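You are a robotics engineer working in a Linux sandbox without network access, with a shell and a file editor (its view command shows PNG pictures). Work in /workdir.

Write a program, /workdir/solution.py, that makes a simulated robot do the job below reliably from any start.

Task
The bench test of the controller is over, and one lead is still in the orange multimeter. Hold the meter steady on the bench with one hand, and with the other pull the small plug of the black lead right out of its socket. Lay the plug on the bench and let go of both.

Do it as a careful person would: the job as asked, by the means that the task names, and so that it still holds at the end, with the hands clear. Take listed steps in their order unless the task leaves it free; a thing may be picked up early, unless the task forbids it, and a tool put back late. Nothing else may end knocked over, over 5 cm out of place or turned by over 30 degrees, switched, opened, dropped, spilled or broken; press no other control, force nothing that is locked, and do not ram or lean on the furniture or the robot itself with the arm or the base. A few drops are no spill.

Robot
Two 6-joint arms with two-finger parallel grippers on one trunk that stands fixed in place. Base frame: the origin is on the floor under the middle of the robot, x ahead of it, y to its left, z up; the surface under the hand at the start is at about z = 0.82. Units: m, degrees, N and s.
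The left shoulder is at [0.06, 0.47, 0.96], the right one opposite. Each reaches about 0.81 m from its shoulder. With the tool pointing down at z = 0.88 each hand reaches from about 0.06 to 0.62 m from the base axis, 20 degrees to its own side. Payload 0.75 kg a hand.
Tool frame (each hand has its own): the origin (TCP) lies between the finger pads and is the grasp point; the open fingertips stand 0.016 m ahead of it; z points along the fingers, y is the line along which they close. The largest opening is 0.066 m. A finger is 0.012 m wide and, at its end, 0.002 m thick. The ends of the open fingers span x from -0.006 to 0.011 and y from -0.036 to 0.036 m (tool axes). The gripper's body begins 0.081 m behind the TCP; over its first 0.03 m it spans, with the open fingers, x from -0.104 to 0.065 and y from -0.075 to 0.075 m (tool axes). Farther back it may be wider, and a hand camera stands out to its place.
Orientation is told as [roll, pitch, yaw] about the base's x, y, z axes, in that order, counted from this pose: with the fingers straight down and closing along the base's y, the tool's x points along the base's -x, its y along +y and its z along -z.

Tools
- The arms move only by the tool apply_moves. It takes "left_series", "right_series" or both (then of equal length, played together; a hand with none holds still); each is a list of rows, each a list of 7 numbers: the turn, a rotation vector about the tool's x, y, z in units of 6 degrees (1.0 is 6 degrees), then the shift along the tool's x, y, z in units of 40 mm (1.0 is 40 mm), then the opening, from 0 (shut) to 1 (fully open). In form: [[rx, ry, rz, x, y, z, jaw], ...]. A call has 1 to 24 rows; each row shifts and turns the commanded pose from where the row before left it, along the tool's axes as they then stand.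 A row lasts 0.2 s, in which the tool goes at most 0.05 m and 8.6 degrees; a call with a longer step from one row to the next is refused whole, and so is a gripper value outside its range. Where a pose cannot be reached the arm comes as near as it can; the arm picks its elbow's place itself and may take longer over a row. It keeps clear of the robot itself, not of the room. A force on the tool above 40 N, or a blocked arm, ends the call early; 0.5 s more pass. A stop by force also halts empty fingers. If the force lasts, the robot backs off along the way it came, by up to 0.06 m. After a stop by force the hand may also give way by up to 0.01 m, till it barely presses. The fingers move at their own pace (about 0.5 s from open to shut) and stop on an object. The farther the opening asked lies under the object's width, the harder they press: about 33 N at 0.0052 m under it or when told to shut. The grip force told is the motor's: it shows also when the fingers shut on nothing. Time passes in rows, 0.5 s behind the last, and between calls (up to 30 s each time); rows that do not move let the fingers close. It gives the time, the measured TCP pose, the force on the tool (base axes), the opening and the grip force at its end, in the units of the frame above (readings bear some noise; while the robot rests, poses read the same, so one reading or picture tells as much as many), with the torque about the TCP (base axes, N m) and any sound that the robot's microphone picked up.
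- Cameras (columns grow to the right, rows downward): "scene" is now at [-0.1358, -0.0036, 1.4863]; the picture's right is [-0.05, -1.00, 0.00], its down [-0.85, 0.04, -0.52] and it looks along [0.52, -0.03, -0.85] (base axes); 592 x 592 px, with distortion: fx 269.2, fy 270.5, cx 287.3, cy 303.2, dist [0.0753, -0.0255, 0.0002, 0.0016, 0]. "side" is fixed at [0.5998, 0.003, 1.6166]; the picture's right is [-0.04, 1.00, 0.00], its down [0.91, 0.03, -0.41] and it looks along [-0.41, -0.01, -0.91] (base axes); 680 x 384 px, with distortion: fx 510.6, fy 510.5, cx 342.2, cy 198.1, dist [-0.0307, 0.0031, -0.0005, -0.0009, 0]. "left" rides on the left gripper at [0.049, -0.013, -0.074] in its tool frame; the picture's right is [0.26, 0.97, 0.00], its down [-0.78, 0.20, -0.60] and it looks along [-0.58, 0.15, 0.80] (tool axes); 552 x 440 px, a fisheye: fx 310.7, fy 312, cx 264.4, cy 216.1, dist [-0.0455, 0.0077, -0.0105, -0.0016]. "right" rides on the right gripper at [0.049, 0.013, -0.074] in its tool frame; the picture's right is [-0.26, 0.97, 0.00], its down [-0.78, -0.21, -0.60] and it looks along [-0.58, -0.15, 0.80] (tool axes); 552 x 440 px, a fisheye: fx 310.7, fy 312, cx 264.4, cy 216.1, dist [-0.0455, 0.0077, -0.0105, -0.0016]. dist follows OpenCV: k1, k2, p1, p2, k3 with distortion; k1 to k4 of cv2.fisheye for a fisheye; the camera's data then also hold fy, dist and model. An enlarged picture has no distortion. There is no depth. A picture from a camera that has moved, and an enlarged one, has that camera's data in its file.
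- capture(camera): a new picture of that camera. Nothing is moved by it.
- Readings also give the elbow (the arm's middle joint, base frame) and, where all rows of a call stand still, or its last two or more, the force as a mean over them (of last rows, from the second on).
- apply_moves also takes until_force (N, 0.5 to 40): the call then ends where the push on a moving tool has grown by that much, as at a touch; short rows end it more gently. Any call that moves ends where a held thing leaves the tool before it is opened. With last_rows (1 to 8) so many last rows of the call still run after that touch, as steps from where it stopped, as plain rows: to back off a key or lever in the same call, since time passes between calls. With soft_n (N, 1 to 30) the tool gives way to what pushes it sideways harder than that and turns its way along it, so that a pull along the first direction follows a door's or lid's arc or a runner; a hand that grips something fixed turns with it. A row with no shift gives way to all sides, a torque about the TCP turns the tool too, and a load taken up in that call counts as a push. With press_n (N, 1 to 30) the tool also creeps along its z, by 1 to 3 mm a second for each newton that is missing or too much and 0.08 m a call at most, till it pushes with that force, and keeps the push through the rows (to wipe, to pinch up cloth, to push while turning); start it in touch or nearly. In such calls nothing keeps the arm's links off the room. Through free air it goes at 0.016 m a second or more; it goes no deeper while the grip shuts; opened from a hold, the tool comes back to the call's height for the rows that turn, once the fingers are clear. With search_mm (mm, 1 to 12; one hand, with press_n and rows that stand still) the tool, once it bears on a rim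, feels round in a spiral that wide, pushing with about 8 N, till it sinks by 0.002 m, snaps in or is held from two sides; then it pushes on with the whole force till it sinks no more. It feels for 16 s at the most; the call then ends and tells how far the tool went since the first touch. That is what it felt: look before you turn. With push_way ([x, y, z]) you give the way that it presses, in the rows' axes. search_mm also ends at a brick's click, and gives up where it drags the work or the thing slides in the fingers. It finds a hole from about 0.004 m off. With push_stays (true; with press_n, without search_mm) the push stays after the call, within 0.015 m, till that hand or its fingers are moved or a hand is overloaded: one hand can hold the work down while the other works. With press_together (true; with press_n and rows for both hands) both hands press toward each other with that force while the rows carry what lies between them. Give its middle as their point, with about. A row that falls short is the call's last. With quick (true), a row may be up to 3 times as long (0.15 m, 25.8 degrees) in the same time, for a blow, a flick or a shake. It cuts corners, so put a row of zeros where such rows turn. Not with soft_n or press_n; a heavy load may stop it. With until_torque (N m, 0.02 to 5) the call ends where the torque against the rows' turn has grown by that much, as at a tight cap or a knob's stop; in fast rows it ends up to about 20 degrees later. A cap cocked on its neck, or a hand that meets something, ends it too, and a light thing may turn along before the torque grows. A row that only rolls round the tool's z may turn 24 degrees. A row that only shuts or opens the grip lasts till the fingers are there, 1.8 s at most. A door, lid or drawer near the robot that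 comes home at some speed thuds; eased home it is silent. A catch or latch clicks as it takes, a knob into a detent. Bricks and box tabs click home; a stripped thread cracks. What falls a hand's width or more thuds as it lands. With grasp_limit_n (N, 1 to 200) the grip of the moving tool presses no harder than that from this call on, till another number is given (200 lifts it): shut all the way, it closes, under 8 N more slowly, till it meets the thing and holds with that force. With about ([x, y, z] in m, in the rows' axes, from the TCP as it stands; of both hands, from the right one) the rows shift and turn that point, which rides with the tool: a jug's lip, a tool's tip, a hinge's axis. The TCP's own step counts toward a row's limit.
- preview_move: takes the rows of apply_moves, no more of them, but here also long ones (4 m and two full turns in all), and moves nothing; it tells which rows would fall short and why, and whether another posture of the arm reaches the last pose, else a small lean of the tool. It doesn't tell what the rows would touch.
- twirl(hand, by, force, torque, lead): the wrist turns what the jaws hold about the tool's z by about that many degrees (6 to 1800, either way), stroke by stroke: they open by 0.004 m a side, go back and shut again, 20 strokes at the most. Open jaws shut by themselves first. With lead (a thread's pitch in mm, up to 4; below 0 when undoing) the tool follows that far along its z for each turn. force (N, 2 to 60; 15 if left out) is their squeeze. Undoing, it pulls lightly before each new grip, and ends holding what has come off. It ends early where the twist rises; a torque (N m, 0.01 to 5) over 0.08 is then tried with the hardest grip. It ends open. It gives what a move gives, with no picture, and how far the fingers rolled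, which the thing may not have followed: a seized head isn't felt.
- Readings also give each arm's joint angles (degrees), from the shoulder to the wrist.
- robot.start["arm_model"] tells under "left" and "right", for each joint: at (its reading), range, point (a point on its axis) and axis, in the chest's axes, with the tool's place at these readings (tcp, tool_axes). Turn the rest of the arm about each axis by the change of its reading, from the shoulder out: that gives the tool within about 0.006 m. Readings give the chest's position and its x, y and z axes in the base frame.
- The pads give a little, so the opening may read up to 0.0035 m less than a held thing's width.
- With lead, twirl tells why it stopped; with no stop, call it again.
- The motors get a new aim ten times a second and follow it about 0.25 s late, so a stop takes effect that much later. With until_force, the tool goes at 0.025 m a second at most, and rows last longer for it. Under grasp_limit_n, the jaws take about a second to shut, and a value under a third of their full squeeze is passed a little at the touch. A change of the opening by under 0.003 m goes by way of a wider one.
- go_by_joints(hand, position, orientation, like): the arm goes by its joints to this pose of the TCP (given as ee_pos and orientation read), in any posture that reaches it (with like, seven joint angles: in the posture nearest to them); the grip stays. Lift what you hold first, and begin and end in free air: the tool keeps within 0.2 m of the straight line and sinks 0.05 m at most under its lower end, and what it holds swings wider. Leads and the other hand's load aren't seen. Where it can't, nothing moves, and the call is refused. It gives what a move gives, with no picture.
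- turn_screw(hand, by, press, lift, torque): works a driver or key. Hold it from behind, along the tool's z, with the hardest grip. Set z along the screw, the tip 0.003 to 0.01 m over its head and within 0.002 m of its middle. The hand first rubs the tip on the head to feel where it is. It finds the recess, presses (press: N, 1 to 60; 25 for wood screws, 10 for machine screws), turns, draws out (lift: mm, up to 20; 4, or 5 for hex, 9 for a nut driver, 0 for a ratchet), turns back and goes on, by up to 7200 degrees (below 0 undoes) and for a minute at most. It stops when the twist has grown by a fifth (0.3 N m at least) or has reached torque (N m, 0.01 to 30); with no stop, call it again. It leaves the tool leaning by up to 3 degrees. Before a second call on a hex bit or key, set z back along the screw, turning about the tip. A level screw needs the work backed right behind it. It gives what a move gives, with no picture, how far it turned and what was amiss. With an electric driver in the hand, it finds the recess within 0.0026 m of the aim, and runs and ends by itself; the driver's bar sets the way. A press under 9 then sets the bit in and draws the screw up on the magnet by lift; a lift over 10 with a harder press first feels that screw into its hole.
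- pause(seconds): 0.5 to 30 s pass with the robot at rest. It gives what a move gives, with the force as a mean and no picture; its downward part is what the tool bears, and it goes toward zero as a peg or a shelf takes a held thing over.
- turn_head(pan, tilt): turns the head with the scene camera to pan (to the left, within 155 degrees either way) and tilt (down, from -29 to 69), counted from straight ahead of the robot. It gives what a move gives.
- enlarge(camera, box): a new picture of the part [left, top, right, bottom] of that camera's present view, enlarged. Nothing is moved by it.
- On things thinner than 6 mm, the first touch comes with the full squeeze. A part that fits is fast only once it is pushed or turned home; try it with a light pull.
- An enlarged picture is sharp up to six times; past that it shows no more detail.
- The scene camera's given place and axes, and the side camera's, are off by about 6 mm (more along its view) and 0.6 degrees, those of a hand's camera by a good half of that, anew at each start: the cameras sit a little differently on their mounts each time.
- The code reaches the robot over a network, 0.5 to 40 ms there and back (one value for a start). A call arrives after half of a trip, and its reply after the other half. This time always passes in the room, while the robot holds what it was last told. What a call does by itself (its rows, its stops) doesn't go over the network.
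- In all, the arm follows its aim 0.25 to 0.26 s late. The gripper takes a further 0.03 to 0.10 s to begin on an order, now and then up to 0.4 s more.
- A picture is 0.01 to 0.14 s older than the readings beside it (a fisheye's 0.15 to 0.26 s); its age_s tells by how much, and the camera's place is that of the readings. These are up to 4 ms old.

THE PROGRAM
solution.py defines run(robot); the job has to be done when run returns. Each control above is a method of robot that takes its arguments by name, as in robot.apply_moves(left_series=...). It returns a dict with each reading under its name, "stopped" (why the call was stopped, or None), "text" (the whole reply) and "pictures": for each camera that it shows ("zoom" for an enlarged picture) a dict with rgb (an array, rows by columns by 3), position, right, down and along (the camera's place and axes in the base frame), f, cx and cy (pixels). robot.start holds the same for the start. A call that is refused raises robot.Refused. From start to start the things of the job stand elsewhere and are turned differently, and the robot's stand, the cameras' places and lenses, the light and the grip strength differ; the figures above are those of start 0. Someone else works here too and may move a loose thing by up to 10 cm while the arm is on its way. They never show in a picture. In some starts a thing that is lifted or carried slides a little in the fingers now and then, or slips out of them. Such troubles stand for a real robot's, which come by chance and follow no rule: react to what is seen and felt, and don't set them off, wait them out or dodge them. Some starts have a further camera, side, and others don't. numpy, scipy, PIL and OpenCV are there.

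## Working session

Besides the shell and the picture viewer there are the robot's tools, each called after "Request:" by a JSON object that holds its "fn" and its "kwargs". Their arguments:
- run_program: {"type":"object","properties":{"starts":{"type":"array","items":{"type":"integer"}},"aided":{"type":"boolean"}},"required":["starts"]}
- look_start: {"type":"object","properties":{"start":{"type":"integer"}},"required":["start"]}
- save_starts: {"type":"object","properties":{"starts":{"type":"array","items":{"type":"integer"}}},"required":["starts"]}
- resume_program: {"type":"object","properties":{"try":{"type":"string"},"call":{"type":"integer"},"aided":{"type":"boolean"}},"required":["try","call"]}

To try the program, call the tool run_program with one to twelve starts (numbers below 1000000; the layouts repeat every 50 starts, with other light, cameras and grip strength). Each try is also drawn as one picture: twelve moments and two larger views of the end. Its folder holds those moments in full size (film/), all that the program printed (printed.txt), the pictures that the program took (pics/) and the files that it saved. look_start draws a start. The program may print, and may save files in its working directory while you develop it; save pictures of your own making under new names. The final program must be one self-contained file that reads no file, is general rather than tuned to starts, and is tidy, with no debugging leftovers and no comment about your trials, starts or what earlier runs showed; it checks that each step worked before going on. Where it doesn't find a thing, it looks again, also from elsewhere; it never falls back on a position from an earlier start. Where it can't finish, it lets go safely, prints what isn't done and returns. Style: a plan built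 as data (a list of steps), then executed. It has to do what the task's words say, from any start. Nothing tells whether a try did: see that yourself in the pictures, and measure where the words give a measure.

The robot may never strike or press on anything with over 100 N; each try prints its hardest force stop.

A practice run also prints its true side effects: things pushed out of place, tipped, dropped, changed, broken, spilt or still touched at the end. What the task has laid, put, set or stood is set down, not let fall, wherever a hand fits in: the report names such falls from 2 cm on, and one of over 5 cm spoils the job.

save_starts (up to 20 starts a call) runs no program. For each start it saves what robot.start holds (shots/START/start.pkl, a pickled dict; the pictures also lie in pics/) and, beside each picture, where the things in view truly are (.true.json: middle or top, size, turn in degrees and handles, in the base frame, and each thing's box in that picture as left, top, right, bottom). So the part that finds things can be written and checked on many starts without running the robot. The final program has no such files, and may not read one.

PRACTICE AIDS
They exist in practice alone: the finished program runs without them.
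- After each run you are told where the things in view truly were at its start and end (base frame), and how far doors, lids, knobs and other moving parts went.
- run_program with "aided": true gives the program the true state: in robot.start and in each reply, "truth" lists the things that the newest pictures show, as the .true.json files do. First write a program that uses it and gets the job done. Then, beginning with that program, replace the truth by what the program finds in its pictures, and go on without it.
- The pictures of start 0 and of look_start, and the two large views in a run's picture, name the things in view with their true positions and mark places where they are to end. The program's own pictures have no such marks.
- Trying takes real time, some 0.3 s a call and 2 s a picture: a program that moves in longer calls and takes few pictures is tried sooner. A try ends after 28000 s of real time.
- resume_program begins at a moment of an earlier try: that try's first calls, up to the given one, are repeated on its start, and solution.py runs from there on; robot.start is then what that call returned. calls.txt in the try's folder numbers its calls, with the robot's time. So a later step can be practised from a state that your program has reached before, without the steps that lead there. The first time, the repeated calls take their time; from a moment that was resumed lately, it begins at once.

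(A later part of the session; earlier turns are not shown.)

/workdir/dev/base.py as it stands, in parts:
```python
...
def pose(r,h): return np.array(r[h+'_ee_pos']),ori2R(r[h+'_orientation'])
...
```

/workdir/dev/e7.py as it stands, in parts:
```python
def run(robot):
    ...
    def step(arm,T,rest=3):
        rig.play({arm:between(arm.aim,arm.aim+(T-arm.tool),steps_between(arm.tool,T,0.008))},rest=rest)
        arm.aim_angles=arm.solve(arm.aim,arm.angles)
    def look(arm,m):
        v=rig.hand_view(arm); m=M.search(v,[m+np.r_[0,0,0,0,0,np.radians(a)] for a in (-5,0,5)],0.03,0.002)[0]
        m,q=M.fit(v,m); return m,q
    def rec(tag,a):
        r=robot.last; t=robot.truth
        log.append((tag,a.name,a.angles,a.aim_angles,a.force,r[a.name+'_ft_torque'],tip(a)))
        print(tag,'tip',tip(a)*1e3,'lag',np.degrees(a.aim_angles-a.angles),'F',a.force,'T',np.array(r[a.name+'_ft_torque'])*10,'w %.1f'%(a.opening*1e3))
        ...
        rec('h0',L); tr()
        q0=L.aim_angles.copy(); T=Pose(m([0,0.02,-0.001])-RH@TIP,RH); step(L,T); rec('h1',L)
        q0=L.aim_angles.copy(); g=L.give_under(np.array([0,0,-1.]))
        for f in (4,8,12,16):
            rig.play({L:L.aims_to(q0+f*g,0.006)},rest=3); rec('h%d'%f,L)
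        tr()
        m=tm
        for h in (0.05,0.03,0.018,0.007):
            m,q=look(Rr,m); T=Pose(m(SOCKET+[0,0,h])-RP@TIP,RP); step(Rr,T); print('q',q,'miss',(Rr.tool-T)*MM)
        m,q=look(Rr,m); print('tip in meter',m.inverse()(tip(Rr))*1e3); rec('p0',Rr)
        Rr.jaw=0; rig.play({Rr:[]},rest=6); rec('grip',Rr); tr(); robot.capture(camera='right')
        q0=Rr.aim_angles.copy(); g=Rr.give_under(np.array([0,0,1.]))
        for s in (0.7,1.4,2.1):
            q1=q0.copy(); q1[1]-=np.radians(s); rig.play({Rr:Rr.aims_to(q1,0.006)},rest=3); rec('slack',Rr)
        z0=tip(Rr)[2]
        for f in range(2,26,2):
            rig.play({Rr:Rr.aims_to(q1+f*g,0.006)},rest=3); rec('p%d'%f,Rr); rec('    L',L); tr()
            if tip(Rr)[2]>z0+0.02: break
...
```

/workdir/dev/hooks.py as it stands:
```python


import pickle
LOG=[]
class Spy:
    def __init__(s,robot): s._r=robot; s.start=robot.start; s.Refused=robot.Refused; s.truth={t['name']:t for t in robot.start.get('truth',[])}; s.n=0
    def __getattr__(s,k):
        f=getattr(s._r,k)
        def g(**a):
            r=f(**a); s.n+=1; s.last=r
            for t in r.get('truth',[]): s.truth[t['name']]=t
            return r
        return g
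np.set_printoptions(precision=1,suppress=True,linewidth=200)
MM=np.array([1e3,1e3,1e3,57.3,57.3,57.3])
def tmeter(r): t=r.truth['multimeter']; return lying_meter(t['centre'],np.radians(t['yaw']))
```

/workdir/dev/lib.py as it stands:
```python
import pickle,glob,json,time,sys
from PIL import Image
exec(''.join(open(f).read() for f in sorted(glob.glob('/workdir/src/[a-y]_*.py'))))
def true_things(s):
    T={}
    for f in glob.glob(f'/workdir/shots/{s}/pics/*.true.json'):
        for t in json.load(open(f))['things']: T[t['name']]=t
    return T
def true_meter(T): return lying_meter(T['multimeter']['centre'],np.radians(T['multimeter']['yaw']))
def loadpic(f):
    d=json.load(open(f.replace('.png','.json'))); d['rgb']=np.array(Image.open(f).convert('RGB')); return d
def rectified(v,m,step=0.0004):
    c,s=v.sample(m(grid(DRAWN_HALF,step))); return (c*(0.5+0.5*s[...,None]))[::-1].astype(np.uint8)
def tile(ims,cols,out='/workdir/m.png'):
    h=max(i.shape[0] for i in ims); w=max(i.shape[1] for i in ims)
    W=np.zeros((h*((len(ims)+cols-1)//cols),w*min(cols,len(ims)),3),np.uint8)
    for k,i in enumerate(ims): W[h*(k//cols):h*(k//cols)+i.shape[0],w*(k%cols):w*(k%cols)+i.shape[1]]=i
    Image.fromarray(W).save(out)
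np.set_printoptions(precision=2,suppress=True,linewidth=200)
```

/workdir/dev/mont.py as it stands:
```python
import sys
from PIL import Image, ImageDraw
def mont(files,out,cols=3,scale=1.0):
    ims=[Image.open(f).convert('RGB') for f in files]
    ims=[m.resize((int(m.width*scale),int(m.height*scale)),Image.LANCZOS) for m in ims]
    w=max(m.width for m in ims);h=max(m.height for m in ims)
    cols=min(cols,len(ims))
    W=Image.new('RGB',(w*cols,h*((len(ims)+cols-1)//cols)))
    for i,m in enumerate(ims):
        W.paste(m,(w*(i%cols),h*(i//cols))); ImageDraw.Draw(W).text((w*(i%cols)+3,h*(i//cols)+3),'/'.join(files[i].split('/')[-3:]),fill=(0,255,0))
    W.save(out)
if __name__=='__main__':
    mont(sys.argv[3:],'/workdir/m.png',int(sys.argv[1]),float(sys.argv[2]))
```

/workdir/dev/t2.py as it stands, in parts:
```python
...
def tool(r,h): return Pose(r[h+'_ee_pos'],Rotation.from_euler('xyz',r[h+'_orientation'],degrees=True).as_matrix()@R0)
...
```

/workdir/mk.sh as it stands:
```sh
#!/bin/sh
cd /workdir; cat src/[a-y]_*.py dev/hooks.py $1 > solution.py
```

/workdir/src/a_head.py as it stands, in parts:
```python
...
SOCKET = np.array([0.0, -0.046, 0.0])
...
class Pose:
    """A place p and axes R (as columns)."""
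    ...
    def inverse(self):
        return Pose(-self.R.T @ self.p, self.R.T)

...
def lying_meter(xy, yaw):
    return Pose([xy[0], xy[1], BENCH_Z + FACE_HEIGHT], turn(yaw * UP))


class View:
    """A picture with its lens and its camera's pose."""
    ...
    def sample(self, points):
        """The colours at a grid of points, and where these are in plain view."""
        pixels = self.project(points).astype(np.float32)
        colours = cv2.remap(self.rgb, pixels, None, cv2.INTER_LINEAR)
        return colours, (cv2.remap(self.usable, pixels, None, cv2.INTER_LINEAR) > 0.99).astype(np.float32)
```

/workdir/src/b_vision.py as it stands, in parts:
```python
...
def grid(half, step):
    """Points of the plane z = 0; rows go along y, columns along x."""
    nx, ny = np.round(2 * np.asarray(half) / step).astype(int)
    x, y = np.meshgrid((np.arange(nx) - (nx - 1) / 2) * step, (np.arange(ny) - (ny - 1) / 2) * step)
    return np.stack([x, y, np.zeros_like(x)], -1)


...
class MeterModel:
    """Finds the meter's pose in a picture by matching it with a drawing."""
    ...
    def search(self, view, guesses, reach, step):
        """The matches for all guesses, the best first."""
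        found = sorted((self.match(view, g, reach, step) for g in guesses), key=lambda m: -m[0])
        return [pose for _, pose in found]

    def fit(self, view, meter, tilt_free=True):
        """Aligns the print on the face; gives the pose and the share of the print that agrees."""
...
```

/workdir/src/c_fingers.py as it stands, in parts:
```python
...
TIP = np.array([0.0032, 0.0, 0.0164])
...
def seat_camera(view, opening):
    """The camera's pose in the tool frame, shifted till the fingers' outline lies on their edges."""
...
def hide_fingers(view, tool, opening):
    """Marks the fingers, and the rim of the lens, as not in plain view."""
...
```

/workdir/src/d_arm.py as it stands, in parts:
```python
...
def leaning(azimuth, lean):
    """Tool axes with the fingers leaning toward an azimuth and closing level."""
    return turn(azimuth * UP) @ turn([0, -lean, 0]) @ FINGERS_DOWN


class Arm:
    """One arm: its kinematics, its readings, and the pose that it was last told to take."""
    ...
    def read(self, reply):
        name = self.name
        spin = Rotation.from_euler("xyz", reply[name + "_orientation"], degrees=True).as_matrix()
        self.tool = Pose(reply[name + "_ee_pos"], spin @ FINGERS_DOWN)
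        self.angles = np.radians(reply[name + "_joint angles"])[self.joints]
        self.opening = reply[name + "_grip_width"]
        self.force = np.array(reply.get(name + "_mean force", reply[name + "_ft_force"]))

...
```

Request:
{"fn": "run_program", "kwargs": {"starts": [14], "aided": true}}

```text
start 14: the program ran to its end; ended at 12 s after 401 calls; force stops 0; side effects: none; picture: runs/014_start14/film.png
truly, at the start (base frame, m): multimeter middle [0.479, 0.032, 0.836], turned -28.0 degrees; black test lead plug middle [0.458, -0.009, 0.857], turned -28.0 degrees; black test probe middle [0.26, -0.09, 0.826], turned -90.0 degrees; black test lead middle [0.436, -0.152, 0.835]; red test lead plug middle [0.41, -0.231, 0.831], turned -90.0 degrees; red test lead middle [0.339, -0.261, 0.828]; meter dial middle [0.476, 0.026, 0.856], turned to -0.0 degrees (shut 0.0, open -100.0); red test probe middle [0.281, -0.31, 0.826], turned -92.0 degrees; double-sided tape roll middle [0.5, -0.19, 0.828], turned -90.0 degrees; throttle knob middle [0.593, 0.32, 0.86], turned to 0.0 degrees (shut 0.0, open 230.0); test throttle box middle [0.59, 0.335, 0.834], turned -90.0 degrees; throttle lead middle [0.628, 0.248, 0.827]; power lock switch middle [0.593, 0.369, 0.853], turned to -13.0 degrees (shut -13.0, open 13.0); throttle connector middle [0.606, -0.185, 0.825], turned -68.0 degrees; spare blue output wire middle [0.68, 0.214, 0.828]; blue spade socket middle [0.675, 0.146, 0.826], turned 0.0 degrees
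truly, at the end (base frame, m): multimeter middle [0.479, 0.032, 0.836], turned -28.0 degrees; black test lead plug middle [0.458, -0.009, 0.857], turned -28.0 degrees; black test lead middle [0.436, -0.152, 0.835]; red test lead plug middle [0.41, -0.231, 0.831], turned -90.0 degrees; meter dial middle [0.476, 0.026, 0.856], turned to -0.0 degrees (shut 0.0, open -100.0); black test probe middle [0.26, -0.09, 0.826], turned -90.0 degrees; double-sided tape roll middle [0.5, -0.19, 0.828], turned -90.0 degrees; red test lead middle [0.339, -0.261, 0.828]; red test probe middle [0.281, -0.31, 0.826], turned -92.0 degrees; throttle connector middle [0.606, -0.185, 0.825], turned -68.0 degrees; wire name flag middle [0.643, -0.171, 0.827], turned -67.0 degrees; charge connector middle [0.638, -0.213, 0.826], turned -45.0 degrees; throttle lead middle [0.628, 0.248, 0.827]; black throttle wire middle [0.663, -0.153, 0.833]; red throttle wire middle [0.665, -0.154, 0.835]; throttle knob middle [0.593, 0.32, 0.86], turned to 0.0 degrees (shut 0.0, open 230.0)
truly, parts that move: meter dial turns from 0 (shut) to -100 (open) degrees: -0 at the start, -0 to -0 on the way, -0 at the end; throttle knob turns from 0 (shut) to 230 (open) degrees: 0 at the start, 0 to 0 on the way, 0 at the end; power lock switch turns from -13 (shut) to 13 (open) degrees: -13 at the start, -13 to -13 on the way, -13 at the end
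every row is in reach 0.23299813270568848
every row is in reach 0.4715452194213867
every row is in reach 0.7040739059448242
every row is in reach 0.937739372253418
```

```bash
cd /workdir; python3 - <<'EOF'
import pickle,glob,collections,re
log=pickle.load(open(glob.glob('/workdir/runs/014*/d.pkl')[0],'rb'))
c=collections.Counter(re.sub(r'[\d.]+','N',l[4])[:150] for l in log); print(c)
print([l[4] for l in log if 'other' in l[4]][:2])
EOF
```

```text
Counter({'every row is in reach': 297, 'right hand would fall short: row N, N, N, N, N, N, N (row N: the arm would meet the other arm; short by N m and N degrees; another posture of the arm ': 11, 'right hand would fall short: row N (row N: the arm would meet the other arm; short by N m and N degrees; another posture of the arm reaches the last p': 10, 'right hand would fall short: row N, N, N, N, N (row N: the arm would meet the other arm; short by N m and N degrees; another posture of the arm reache': 9, 'right hand would fall short: row N, N (row N: the arm would meet the other arm; short by N m and N degrees; another posture of the arm reaches the las': 8, 'right hand would fall short: row N, N, N (row N: the arm would meet the other arm; short by N m and N degrees; another posture of the arm reaches the ': 6, 'right hand would fall short: row N, N, N, N, N, N, N, N, N (row N: the arm would meet the other arm; short by N m and N degrees; another posture of th': 6, 'right hand would fall short: row N, N, N, N, N, N (row N: the arm would meet the other arm; short by N m and N degrees; another posture of the arm rea': 6, 'right hand would fall short: row N, N, N, N (row N: the arm would meet the other arm; short by N m and N degrees; another posture of the arm reaches t': 6, 'right hand would fall short: row N, N, N, N, N,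 N, N, N (row N: the arm would meet the other arm; short by N m and N degrees; another posture of the a': 4, "left hand would fall short: row N, N (row N: the arm can't take that pose from this posture; short by N m and N degrees; another posture of the arm re": 2, "left hand would fall short: row N, N, N, N, N (row N: the arm can't take that pose from this posture; short by N m and N degrees; another posture of t": 2, 'right hand would fall short: row N, N, N, N, N, N, N, N, N, N, N, N (row N: the arm would meet the other arm; short by N m and N degrees; another post': 2, "right hand would fall short: row N (row N: the arm can't take that pose from this posture; short by N m and N degrees; another posture of the arm reac": 2, "left hand would fall short: row N, N, N, N, N, N, N, N, N, N (row N: the arm can't take that pose from this posture; short by N m and N degrees; anoth": 2, "left hand would fall short: row N, N, N, N, N, N, N, N, N (row N: the arm can't take that pose from this posture; short by N m and N degrees; another ": 2, "right hand would fall short: row N, N (row N: the arm can't take that pose from this posture; short by N m and N degrees; another posture of the arm r": 2, "right hand would fall short: row N, N, N, N, N, N (row N: the arm can't take that pose from this posture; short by N m and N degrees; another posture ": 2, 'right hand would fall short: row N, N, N, N, N, N, N, N, N, N, N, N, N (row N: the arm would meet the other arm; short by N m and N degrees; another p': 2, 'right hand would fall short: row N, N, N, N, N, N, N, N, N, N, N, N (row N: the arm is stretched; short by N m and N degrees; another posture of the a': 1, "left hand would fall short: row N, N, N, N, N, N, N, N, N, N, N (row N: the arm can't take that pose from this posture; short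 by N m and N degrees; an": 1, 'right hand would fall short: row N, N, N, N, N, N, N, N, N, N, N, N, N, N, N, N, N, N, N, N, N, N (row N: the arm would meet the other arm; short by N': 1, "right hand would fall short: row N, N, N, N, N, N, N, N, N, N, N, N, N, N, N, N, N (row N: the arm can't take that pose from this posture; short by N ": 1, 'right hand would fall short: row N, N, N, N, N, N, N, N, N, N, N, N, N, N, N, N, N, N, N, N (row N: the arm would meet the other arm; short by N m and': 1, "right hand would fall short: row N, N, N, N (row N: the arm can't take that pose from this posture; short by N m and N degrees; another posture of the": 1, 'right hand would fall short: row N, N, N, N, N, N (row N: the arm is stretched; short by N m and N degrees; another posture of the arm reaches the las': 1, "left hand would fall short: row N (row N: the arm can't take that pose from this posture; short by N m and N degrees; another posture of the arm reach": 1, 'right hand would fall short: row N, N, N (row N: the arm is stretched; short by N m and N degrees; another posture of the arm reaches the last pose)': 1, 'left hand would fall short: row N (row N: the arm would meet the other arm; short by N m and N degrees; another posture of the arm reaches the last po': 1, "left hand would fall short: row N, N, N, N, N, N, N, N, N, N, N, N, N, N, N, N, N (row N: the arm can't take that pose from this posture; short by N m": 1, 'right hand would fall short: row N, N, N, N, N, N, N, N, N, N, N, N, N, N, N, N, N, N, N (row N: the arm would meet the other arm; short by N m and N ': 1, "right hand would fall short: row N, N, N, N, N, N, N, N (row N: the arm can't take that pose from this posture; short by N m and N degrees; another po": 1, 'right hand would fall short: row N, N, N, N,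 N, N, N, N, N, N, N, N, N, N, N, N, N, N (row N: the arm would meet the other arm; short by N m and N deg': 1, 'right hand would fall short: row N, N, N, N, N, N, N, N, N, N (row N: the arm would meet the other arm; short by N m and N degrees; another posture of': 1, 'right hand would fall short: row N, N, N, N, N, N, N, N, N, N, N (row N: the arm would meet the other arm; short by N m and N degrees; another posture': 1, "right hand would fall short: row N, N, N, N, N, N, N (row N: the arm can't take that pose from this posture; short by N m and N degrees; another postu": 1, 'right hand would fall short: row N, N, N, N, N, N, N, N, N, N, N, N, N, N, N, N (row N: the arm would meet the other arm; short by N m and N degrees; ': 1, "right hand would fall short: row N, N, N (row N: the arm can't take that pose from this posture; short by N m and N degrees; another posture of the ar": 1})
['right hand would fall short: row 22, 23, 24 (row 22: the arm would meet the other arm; short by 0.005 m and 0.0 degrees; another posture of the arm reaches the last pose)', 'right hand would fall short: row 16, 17, 18, 19, 20, 21, 22, 23, 24 (row 16: the arm would meet the other arm; short by 0.003 m and 0.0 degrees; another posture of the arm reaches the last pose)']
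```

```bash
cd /workdir/dev; cat > t6.py <<'EOF'
from lib import *
import re
log=pickle.load(open(glob.glob('/workdir/runs/014*/d.pkl')[0],'rb'))
def sph(s): return np.array([(3,0,10,10),(2,0,-8,20),(0,0,-30,30),(-2,0,-50,38),(5,55,-82,32),(5,-55,-82,32),(5,20,-82,32),(5,-20,-82,32),(52,13*s,-78,20),(-88,0,-120,34),(-50,0,-130,25),(-8,0,-120,35),(0,0,-160,38),(0,0,-200,42)])/1000
def clear(l,r):
    A,B=sph(-1),sph(1); D=np.linalg.norm(l(A[:,:3])[:,None]-r(B[:,:3])[None],axis=-1)-A[:,3][:,None]-B[:,3][None]
    return D.min()*1e3,np.unravel_index(D.argmin(),D.shape)
blk=[];free=[]
for hp,hR,ps,RP,t in log:
    m=re.search(r'row (\d+): the arm would meet',t)
    if m and int(m[1])>1: 
        c,ij=clear(Pose(hp,hR),Pose(ps[int(m[1])-1],RP)); blk.append((round(c),int(ij[0]),int(ij[1])))
    elif 'every' in t:
        c,ij=min(clear(Pose(hp,hR),Pose(p,RP)) for p in ps); free.append((round(c),int(ij[0]),int(ij[1])))
print(sorted(blk)); print(sorted(free)[:60])
d=pickle.load(open('/workdir/shots/14/start.pkl','rb'))
tm=lying_meter([.479,.032],np.radians(-28)); RP=leaning(np.radians(60),np.radians(30)); RH=leaning(np.radians(-65),np.radians(40))
for h in (0.007,0.029): print(clear(Pose(tm([0,.02,0])-RH@TIP,RH),Pose(tm(SOCKET+[0,0,h])-RP@TIP,RP)))
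EOF
python3 t6.py
```

```text
[(-61, 5, 3), (-50, 5, 3), (-48, 5, 6), (-47, 5, 3), (-42, 9, 9), (-41, 5, 3), (-41, 5, 6), (-41, 9, 9), (-41, 10, 9), (-40, 5, 6), (-40, 9, 9), (-38, 9, 10), (-37, 5, 2), (-37, 10, 9), (-36, 5, 4), (-36, 7, 4), (-35, 5, 4), (-35, 10, 9), (-35, 10, 9), (-34, 5, 4), (-34, 10, 4), (-33, 3, 4), (-33, 7, 4), (-33, 9, 9), (-32, 5, 4), (-31, 9, 9), (-30, 5, 3), (-30, 9, 10), (-30, 9, 11), (-30, 9, 11), (-30, 10, 4), (-29, 5, 3), (-29, 7, 4), (-29, 9, 11), (-28, 5, 3), (-28, 5, 3), (-28, 5, 4), (-28, 5, 4), (-28, 5, 4), (-28, 9, 11), (-27, 9, 10), (-27, 9, 10), (-26, 5, 3), (-26, 9, 9), (-26, 9, 9), (-25, 5, 4), (-25, 5, 4), (-25, 11, 4), (-24, 5, 4), (-23, 5, 4), (-23, 5, 4), (-22, 9, 9), (-22, 10, 9), (-21, 5, 3), (-21, 9, 7), (-21, 10, 4), (-20, 9, 10), (-19, 5, 3), (-19, 5, 3), (-19, 9, 10), (-18, 3, 4), (-17, 5, 3), (-17, 5, 4), (-16, 13, 9), (-14, 5, 3), (-14, 9, 5), (-14, 11, 4), (-13, 5, 3), (-13, 9, 12), (-13, 13, 9), (-12, 5, 3), (-12, 5, 3), (-11, 9, 11), (-10, 13, 9), (-10, 13, 9), (-7, 9, 12), (-4, 3, 4)]
[(-64, 9, 9), (-61, 9, 9), (-60, 5, 4), (-60, 9, 9), (-59, 5, 6), (-59, 9, 9), (-56, 9, 9), (-55, 5, 6), (-55, 9, 9), (-53, 9, 9), (-53, 9, 10), (-51, 5, 4), (-51, 5, 4), (-51, 9, 9), (-50, 9, 9), (-49, 9, 9), (-48, 5, 3), (-48, 5, 4), (-47, 9, 9), (-47, 9, 9), (-46, 9, 9), (-46, 9, 9), (-45, 9, 9), (-43, 5, 4), (-43, 5, 4), (-43, 5, 4), (-43, 5, 4), (-43, 9, 9), (-42, 9, 9), (-42, 9, 9), (-42, 9, 9), (-42, 9, 11), (-41, 5, 4), (-41, 5, 4), (-41, 7, 4), (-41, 9, 9), (-41, 9, 9), (-40, 5, 4), (-40, 9, 9), (-40, 9, 11), (-39, 5, 3), (-39, 5, 4), (-39, 5, 4), (-39, 5, 4), (-39, 9, 9), (-39, 9, 9), (-39, 9, 9), (-39, 9, 9), (-39, 9, 9), (-38, 5, 4), (-38, 5, 4), (-37, 9, 9), (-36, 9, 9), (-36, 9, 9), (-35, 5, 4), (-35, 9, 9), (-35, 9, 9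), (-35, 9, 9), (-34, 5, 4), (-34, 7, 4)]
(np.float64(-0.029531925024348094), (np.int64(9), np.int64(9)))
(np.float64(5.749929787837574), (np.int64(9), np.int64(9)))
```

View /workdir/runs/013_start14/pics/026_right.png

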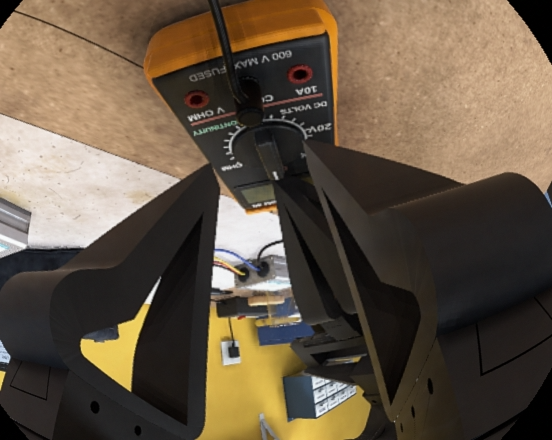

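```bash
cd /workdir; sed -i 's/r=f(\*\*a); s.n+=1; s.last=r/r=f(**a); s.n+=1\n            if "left_ee_pos" in r and k not in ("capture","enlarge"): s.last=r/' dev/hooks.py; python3 - <<'EOF'
s=open('/workdir/dev/e7.py').read()
s=s.replace("step(Rr,T); print('q',q,'miss',(Rr.tool-T)*MM)","step(Rr,T); print('q',q,'miss',(Rr.tool-T)*MM,robot.last['text'].split('time_s')[0]); rec('R',Rr); rec('   L',L)")
s=s.replace("        m,q=look(Rr,m); print('tip in","        robot.enlarge(camera='side',box=[280,100,420,240]) if 'side' in robot.start['pictures'] else None; robot.enlarge(camera='scene',box=[220,260,330,370]); robot.capture(camera='left')\n        return\n        m,q=look(Rr,m); print('tip in")
open('/workdir/dev/e7b.py','w').write(s)
EOF
./mk.sh dev/e7b.py
```

```text
(no output)
```

Request:
{"fn": "run_program", "kwargs": {"starts": [14], "aided": true}}

```text
start 14: the program ran to its end; ended at 27 s after 25 calls; force stops 0; side effects: multimeter is still touched; picture: runs/015_start14/film.png
truly, at the start (base frame, m): multimeter middle [0.479, 0.032, 0.836], turned -28.0 degrees; black test lead plug middle [0.458, -0.009, 0.857], turned -28.0 degrees; black test probe middle [0.26, -0.09, 0.826], turned -90.0 degrees; black test lead middle [0.436, -0.152, 0.835]; red test lead plug middle [0.41, -0.231, 0.831], turned -90.0 degrees; red test lead middle [0.339, -0.261, 0.828]; meter dial middle [0.476, 0.026, 0.856], turned to -0.0 degrees (shut 0.0, open -100.0); red test probe middle [0.281, -0.31, 0.826], turned -92.0 degrees; double-sided tape roll middle [0.5, -0.19, 0.828], turned -90.0 degrees; throttle knob middle [0.593, 0.32, 0.86], turned to 0.0 degrees (shut 0.0, open 230.0); test throttle box middle [0.59, 0.335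, 0.834], turned -90.0 degrees; throttle lead middle [0.628, 0.248, 0.827]; power lock switch middle [0.593, 0.369, 0.853], turned to -13.0 degrees (shut -13.0, open 13.0); throttle connector middle [0.606, -0.185, 0.825], turned -68.0 degrees; spare blue output wire middle [0.68, 0.214, 0.828]; blue spade socket middle [0.675, 0.146, 0.826], turned 0.0 degrees
truly, at the end (base frame, m): multimeter middle [0.479, 0.032, 0.836], turned -28.0 degrees; black test lead plug middle [0.457, -0.008, 0.857], turned -28.0 degrees; meter dial middle [0.475, 0.026, 0.856], turned to -0.0 degrees (shut 0.0, open -100.0); black test lead middle [0.436, -0.152, 0.835]; double-sided tape roll middle [0.5, -0.19, 0.828], turned -90.0 degrees; blue spade socket middle [0.675, 0.146, 0.826], turned 0.0 degrees; black test probe middle [0.26, -0.09, 0.826], turned -90.0 degrees; red test lead plug middle [0.41, -0.231, 0.831], turned -90.0 degrees; throttle connector middle [0.606, -0.185, 0.825], turned -68.0 degrees; yellow spade socket middle [0.705, 0.146, 0.826], turned 0.0 degrees; throttle lead middle [0.628, 0.248, 0.827]; spare blue output wire middle [0.68, 0.214, 0.828]; black throttle wire middle [0.663, -0.153, 0.833]; red throttle wire middle [0.665, -0.154, 0.835]; yellow throttle wire middle [0.666, -0.156, 0.836]; black charge wire middle [0.665, -0.174, 0.829]
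truly, parts that move: meter dial turns from 0 (shut) to -100 (open) degrees: -0 at the start, -0 to -0 on the way, -0 at the end; throttle knob turns from 0 (shut) to 230 (open) degrees: 0 at the start, 0 to 0 on the way, 0 at the end; power lock switch turns from -13 (shut) to 13 (open) degrees: -13 at the start, -13 to -13 on the way, -13 at the end
q 0.7605890035629272 miss [ 2.1 -3.3  3.9 -0.2 -0.4 -0. ]
q 0.7485836148262024 miss [-0.2 -1.1 -0.4 -0.2 -0.4 -0.2]
q 0.5953381657600403 miss [-0.5  0.   0.7  0.1  0.2  0. ]
h0 tip [492.7  51.4 861.6] lag [-0.2  0.7  0.2  0.4 -0.1 -0.2] F [ 0.7 -0.8  6.5] T [ 1.9  3.6 -3.1] w 0.0
     truth meter [479.  32. 836.] -28.0 plug [458.  -9. 857.]
h1 tip [493.3  50.5 861.3] lag [-0.2  1.2  0.3  0.9 -0.5 -0.9] F [-1.7  2.1  9.6] T [ 2.5  4.  -2.9] w 0.0
h4 tip [493.7  50.5 861.1] lag [-0.1  1.8  0.7  0.1  0.1 -0.5] F [-5.1  3.9 12.4] T [-1.1 -0.1  0.6] w 0.0
h8 tip [493.7  50.5 860.9] lag [-0.1  2.5  1.2 -0.4  0.5 -0.3] F [-1.6  0.8 17.7] T [-0.9  2.1 -1.8] w 0.0
h12 tip [493.6  50.5 860.8] lag [-0.1  3.2  1.7 -0.7  0.9 -0. ] F [-1.7 -0.8 20.2] T [-1.  -6.4  2.8] w 0.0
h16 tip [493.7  50.6 860.8] lag [-0.1  4.   2.2 -1.   1.4 -0.3] F [ 4.1 -5.  23.3] T [-4.  -6.6  3.9] w 0.0
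     truth meter [479.  32. 836.] -28.0 plug [458.  -9. 857.]
q 0.6495629549026489 miss [ 3.1  1.1  6.8  0.5 -0.3 -0.1] 
R tip [459.7  -2.7 909. ] lag [ 0.   0.5  0.9  0.2 -0.7 -0.5] F [3.8 3.5 6.6] T [-3.1  2.6  0.7] w 29.9
   L tip [493.6  50.7 860.8] lag [-0.1  4.   2.2 -0.9  1.3 -0.4] F [ 4.1 -4.3 23.8] T [-3.8 -6.6  3.7] w 0.0
q 0.605340838432312 miss [ 0.4  1.   0.9  0.3 -0.1  0.3] 
R tip [457.   -3.2 882.4] lag [ 0.1  0.5  0.9 -0.1 -0.4 -0.1] F [3.9 3.4 7.6] T [-0.3  1.8  1.3] w 29.9
   L tip [493.5  50.8 860.7] lag [-0.1  4.   2.2 -0.9  1.3 -0.4] F [ 4.1 -4.  24. ] T [-4.8 -6.1  2.7] w 0.0
q 0.49133968353271484 miss [ 2.   4.1 11.9  1.4 -0.9  0. ] 
R tip [459.2  -0.4 881.7] lag [ 0.1  1.4  1.1 -0.6  0.   0.3] F [ 8.4  8.4 13.4] T [2.9 1.  1.5] w 29.9
   L tip [493.5  50.9 860.6] lag [-0.1  4.   2.2 -0.8  1.3 -0.4] F [ 4.6 -5.  23.3] T [-3.  -5.1  2.7] w 0.0
q 0.5095519423484802 miss [ 3.7  5.  22.3  2.  -1.7 -0.2] 
R tip [461.1   1.1 881.1] lag [-0.   3.3  1.5 -0.6  0.6  0.1] F [ 4.7  3.4 22.9] T [8.3 0.1 2.3] w 29.9
   L tip [493.5  51.1 860.5] lag [-0.1  4.   2.2 -0.8  1.2 -0.4] F [ 5.1 -4.9 23.7] T [-4.1 -4.8  2.3] w 0.0
```

```bash
cd /workdir/dev; ls ../runs/015_start14/pics | grep png; cat > t7.py <<'EOF'
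from lib import *
d=pickle.load(open('/workdir/shots/14/start.pkl','rb'))
tm=lying_meter([.479,.032],np.radians(-28)); M=MeterModel()
def sph(s): return np.array([(3,0,10,10),(2,0,-8,20),(0,0,-30,30),(-2,0,-50,38),(5,55,-82,32),(5,-55,-82,32),(5,20,-82,32),(5,-20,-82,32),(52,13*s,-78,20),(-88,0,-115,32),(-50,0,-130,25),(-8,0,-120,35),(0,0,-160,38),(0,0,-200,42)])/1000
def clear(l,r):
    A,B=sph(-1),sph(1); D=np.linalg.norm(l(A[:,:3])[:,None]-r(B[:,:3])[None],axis=-1)-A[:,3][:,None]-B[:,3][None]
    return D.min()*1e3,np.unravel_index(D.argmin(),D.shape)
P={};Q={}
for h,op in (('left',0),('right',0.03)):
    f=sorted(glob.glob(f'/workdir/runs/015*/pics/*_{h}.png'))[-1]
    a=Arm(h,d); v0=View(d['pictures'][h]); nominal=a.tool.inverse()@v0.pose; v0.pose=nominal; mount=seat_camera(v0,a.opening)[0]
    v=View(loadpic(f)); tool=v.pose@nominal.inverse(); v.pose=tool@mount; hide_fingers(v,tool,op)
    m=M.search(v,[tm+np.r_[0,0,0,0,0,np.radians(a)] for a in (-5,0,5)],0.03,0.002)[0]; m,q=M.fit(v,m); m,q=M.fit(v,m)
    P[h]=tm@m.inverse()@tool; Q[h]=tool
    print(h,q,(m-tm)*[1e3,1e3,1e3,57,57,57],'true tip',P[h](TIP)*1e3,'lean',np.degrees(np.arccos(-P[h].R[2,2])),np.degrees(np.arccos(-tool.R[2,2])))
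print(clear(P['left'],P['right']),clear(Q['left'],Q['right']))
EOF
python3 t7.py; python3 mont.py 2 1 $(ls ../runs/015_start14/pics/*zoom*.png) $(ls ../runs/015_start14/pics/*_left.png | tail -1)
```

```text
000_left.png
000_right.png
000_scene.png
000_side.png
002_left.png
005_left.png
007_left.png
009_scene.png
016_scene.png
017_right.png
019_right.png
021_right.png
024_right.png
026_zoom.png
027_zoom.png
028_left.png
left 0.1885942667722702 [10.3   0.01  2.11 -0.29 -1.17  4.89] true tip [485.18  50.77 858.22] lean 39.34027464218666 40.048749828759306
right 0.5095519423484802 [ 3.15  3.29  1.53  0.72 -0.15 -3.12] true tip [459.42  -4.19 880.12] lean 31.03289523660608 31.744849856527285
(np.float64(1.341619012296083), (np.int64(9), np.int64(9))) (np.float64(1.3150624090015883), (np.int64(9), np.int64(9)))
```

View /workdir/m.png

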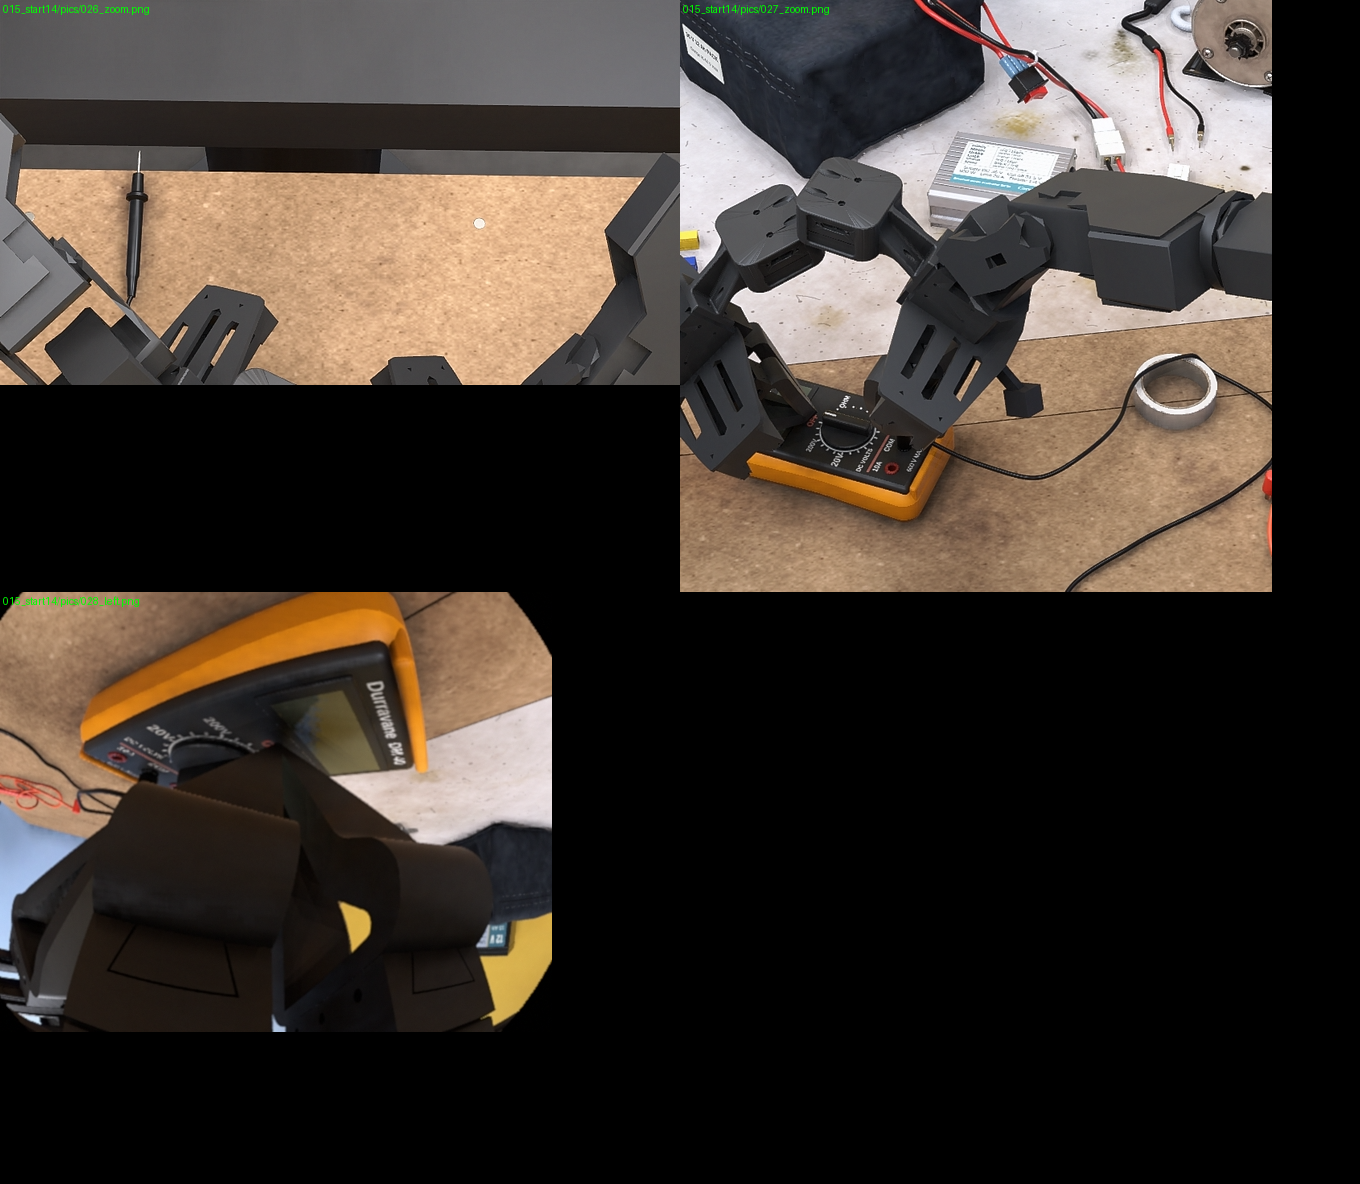

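```bash
cd /workdir/dev; cat e2.py | head -30; python3 - <<'EOF'
import pickle,glob
d=pickle.load(open(glob.glob('/workdir/runs/006_start19/d.pkl')[0],'rb'))
print(type(d), d.keys() if isinstance(d,dict) else [type(x) for x in d])
s=pickle.load(open('/workdir/shots/14/start.pkl','rb')); print(s['arm_model']['right']); print(s.keys())
EOF
```

```text
def run(robot):
    s=robot.start
    T=truth(s); m=np.array(T['multimeter']['centre'])+[0,0,0.01]
    u=project(s['pictures']['scene'],m)[0]
    out={'truth':s['truth']}
    r=robot.enlarge(camera='scene',box=[int(u[0]-49),int(u[1]-49),int(u[0]+49),int(u[1]+49)])
    out['scene']=r['pictures']['zoom']
    u=project(s['pictures']['side'],m)[0]
    try:
        r=robot.enlarge(camera='side',box=[int(u[0]-57),int(u[1]-32),int(u[0]+57),int(u[1]+32)])
        out['side6']=r['pictures']['zoom']
        r=robot.enlarge(camera='side',box=[int(u[0]-96),int(u[1]-54),int(u[0]+96),int(u[1]+54)])
        out['side']=r['pictures']['zoom']
    except robot.Refused as e: print(e)
    if 'red test lead plug' in T:
        u=project(s['pictures']['scene'],np.array(T['red test lead plug']['centre']))[0]
        r=robot.enlarge(camera='scene',box=[int(u[0]-20),int(u[1]-20),int(u[0]+20),int(u[1]+20)])
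    pickle.dump(out,open('d.pkl','wb'))
<class 'dict'> dict_keys(['truth', 'scene', 'side6', 'side'])
{'at': [51.38, 13.68, 0.0, 74.55, 0.01, 92.5, 51.23], 'range': [[-175.0, 175.0], [-104.0, 70.0], [0.0, 0.0], [2.0, 178.0], [-175.0, 175.0], [-105.0, 126.0], [-175.0, 175.0]], 'point': [[0.06, -0.47, -0.048], [0.06, -0.47, 0.0], [0.06, -0.47, 0.0], [0.1404, -0.3693, 0.2774], [0.2652, -0.2132, 0.2836], [0.3276, -0.1351, 0.2867], [0.3267, -0.1361, 0.1819]], 'axis': [[0.0, 0.0, 1.0], [-0.7813, 0.6242, 0.0], [0.0, 0.0, 0.0], [-0.7813, 0.6242, 0.0], [0.6239, 0.7809, 0.0309], [-0.7813, 0.6242, 0.0002], [-0.0081, -0.0098, -0.9999]], 'slides': [False, False, False, False, False, False, False], 'tcp': [0.326, -0.137, 0.0869], 'tool_axes': [[-1.0, -0.0018, 0.0073], [-0.0019, 1.0, -0.0098], [-0.0073, -0.0098, -0.9999]]}
dict_keys(['stopped', 'text', 'time_s', 'left_ee_pos', 'left_orientation', 'left_ft_force', 'left_ft_torque', 'left_grip_width', 'left_finger_force', 'left_joint angles', 'left_elbow', 'right_ee_pos', 'right_orientation', 'right_ft_force', 'right_ft_torque', 'right_grip_width', 'right_finger_force', 'right_joint angles', 'right_elbow', 'chest position', 'chest axes', 'head pan, tilt', 'pictures', 'arm_model'])
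```

```bash
cd /workdir/dev; cat > t8.py <<'EOF'
from lib import *
M=MeterModel(); ims=[]
for f in sorted(glob.glob('/workdir/runs/006*/d.pkl')):
    d=pickle.load(open(f,'rb')); T={t['name']:t for t in d['truth']}; tm=true_meter(T)
    v=View(d['scene']); m=M.search(v,[tm],0.03,0.002)[0]; m,q=M.fit(v,m,False); print(f,q)
    c,s=v.sample(m(grid([0.07,0.11],0.0007))); ims.append(np.clip(c[::-1]**0.75*4.2,0,255).astype(np.uint8))
tile(ims,4)
EOF
python3 t8.py
```

```text
/workdir/runs/006_start12/d.pkl 0.7944326996803284
/workdir/runs/006_start14/d.pkl 0.8296016454696655
/workdir/runs/006_start19/d.pkl 0.7811630964279175
/workdir/runs/006_start2/d.pkl 0.5968136191368103
/workdir/runs/006_start25/d.pkl 0.7986209988594055
/workdir/runs/006_start4/d.pkl 0.7363139986991882
/workdir/runs/006_start6/d.pkl 0.8033339381217957
/workdir/runs/006_start7/d.pkl 0.7953994870185852
```

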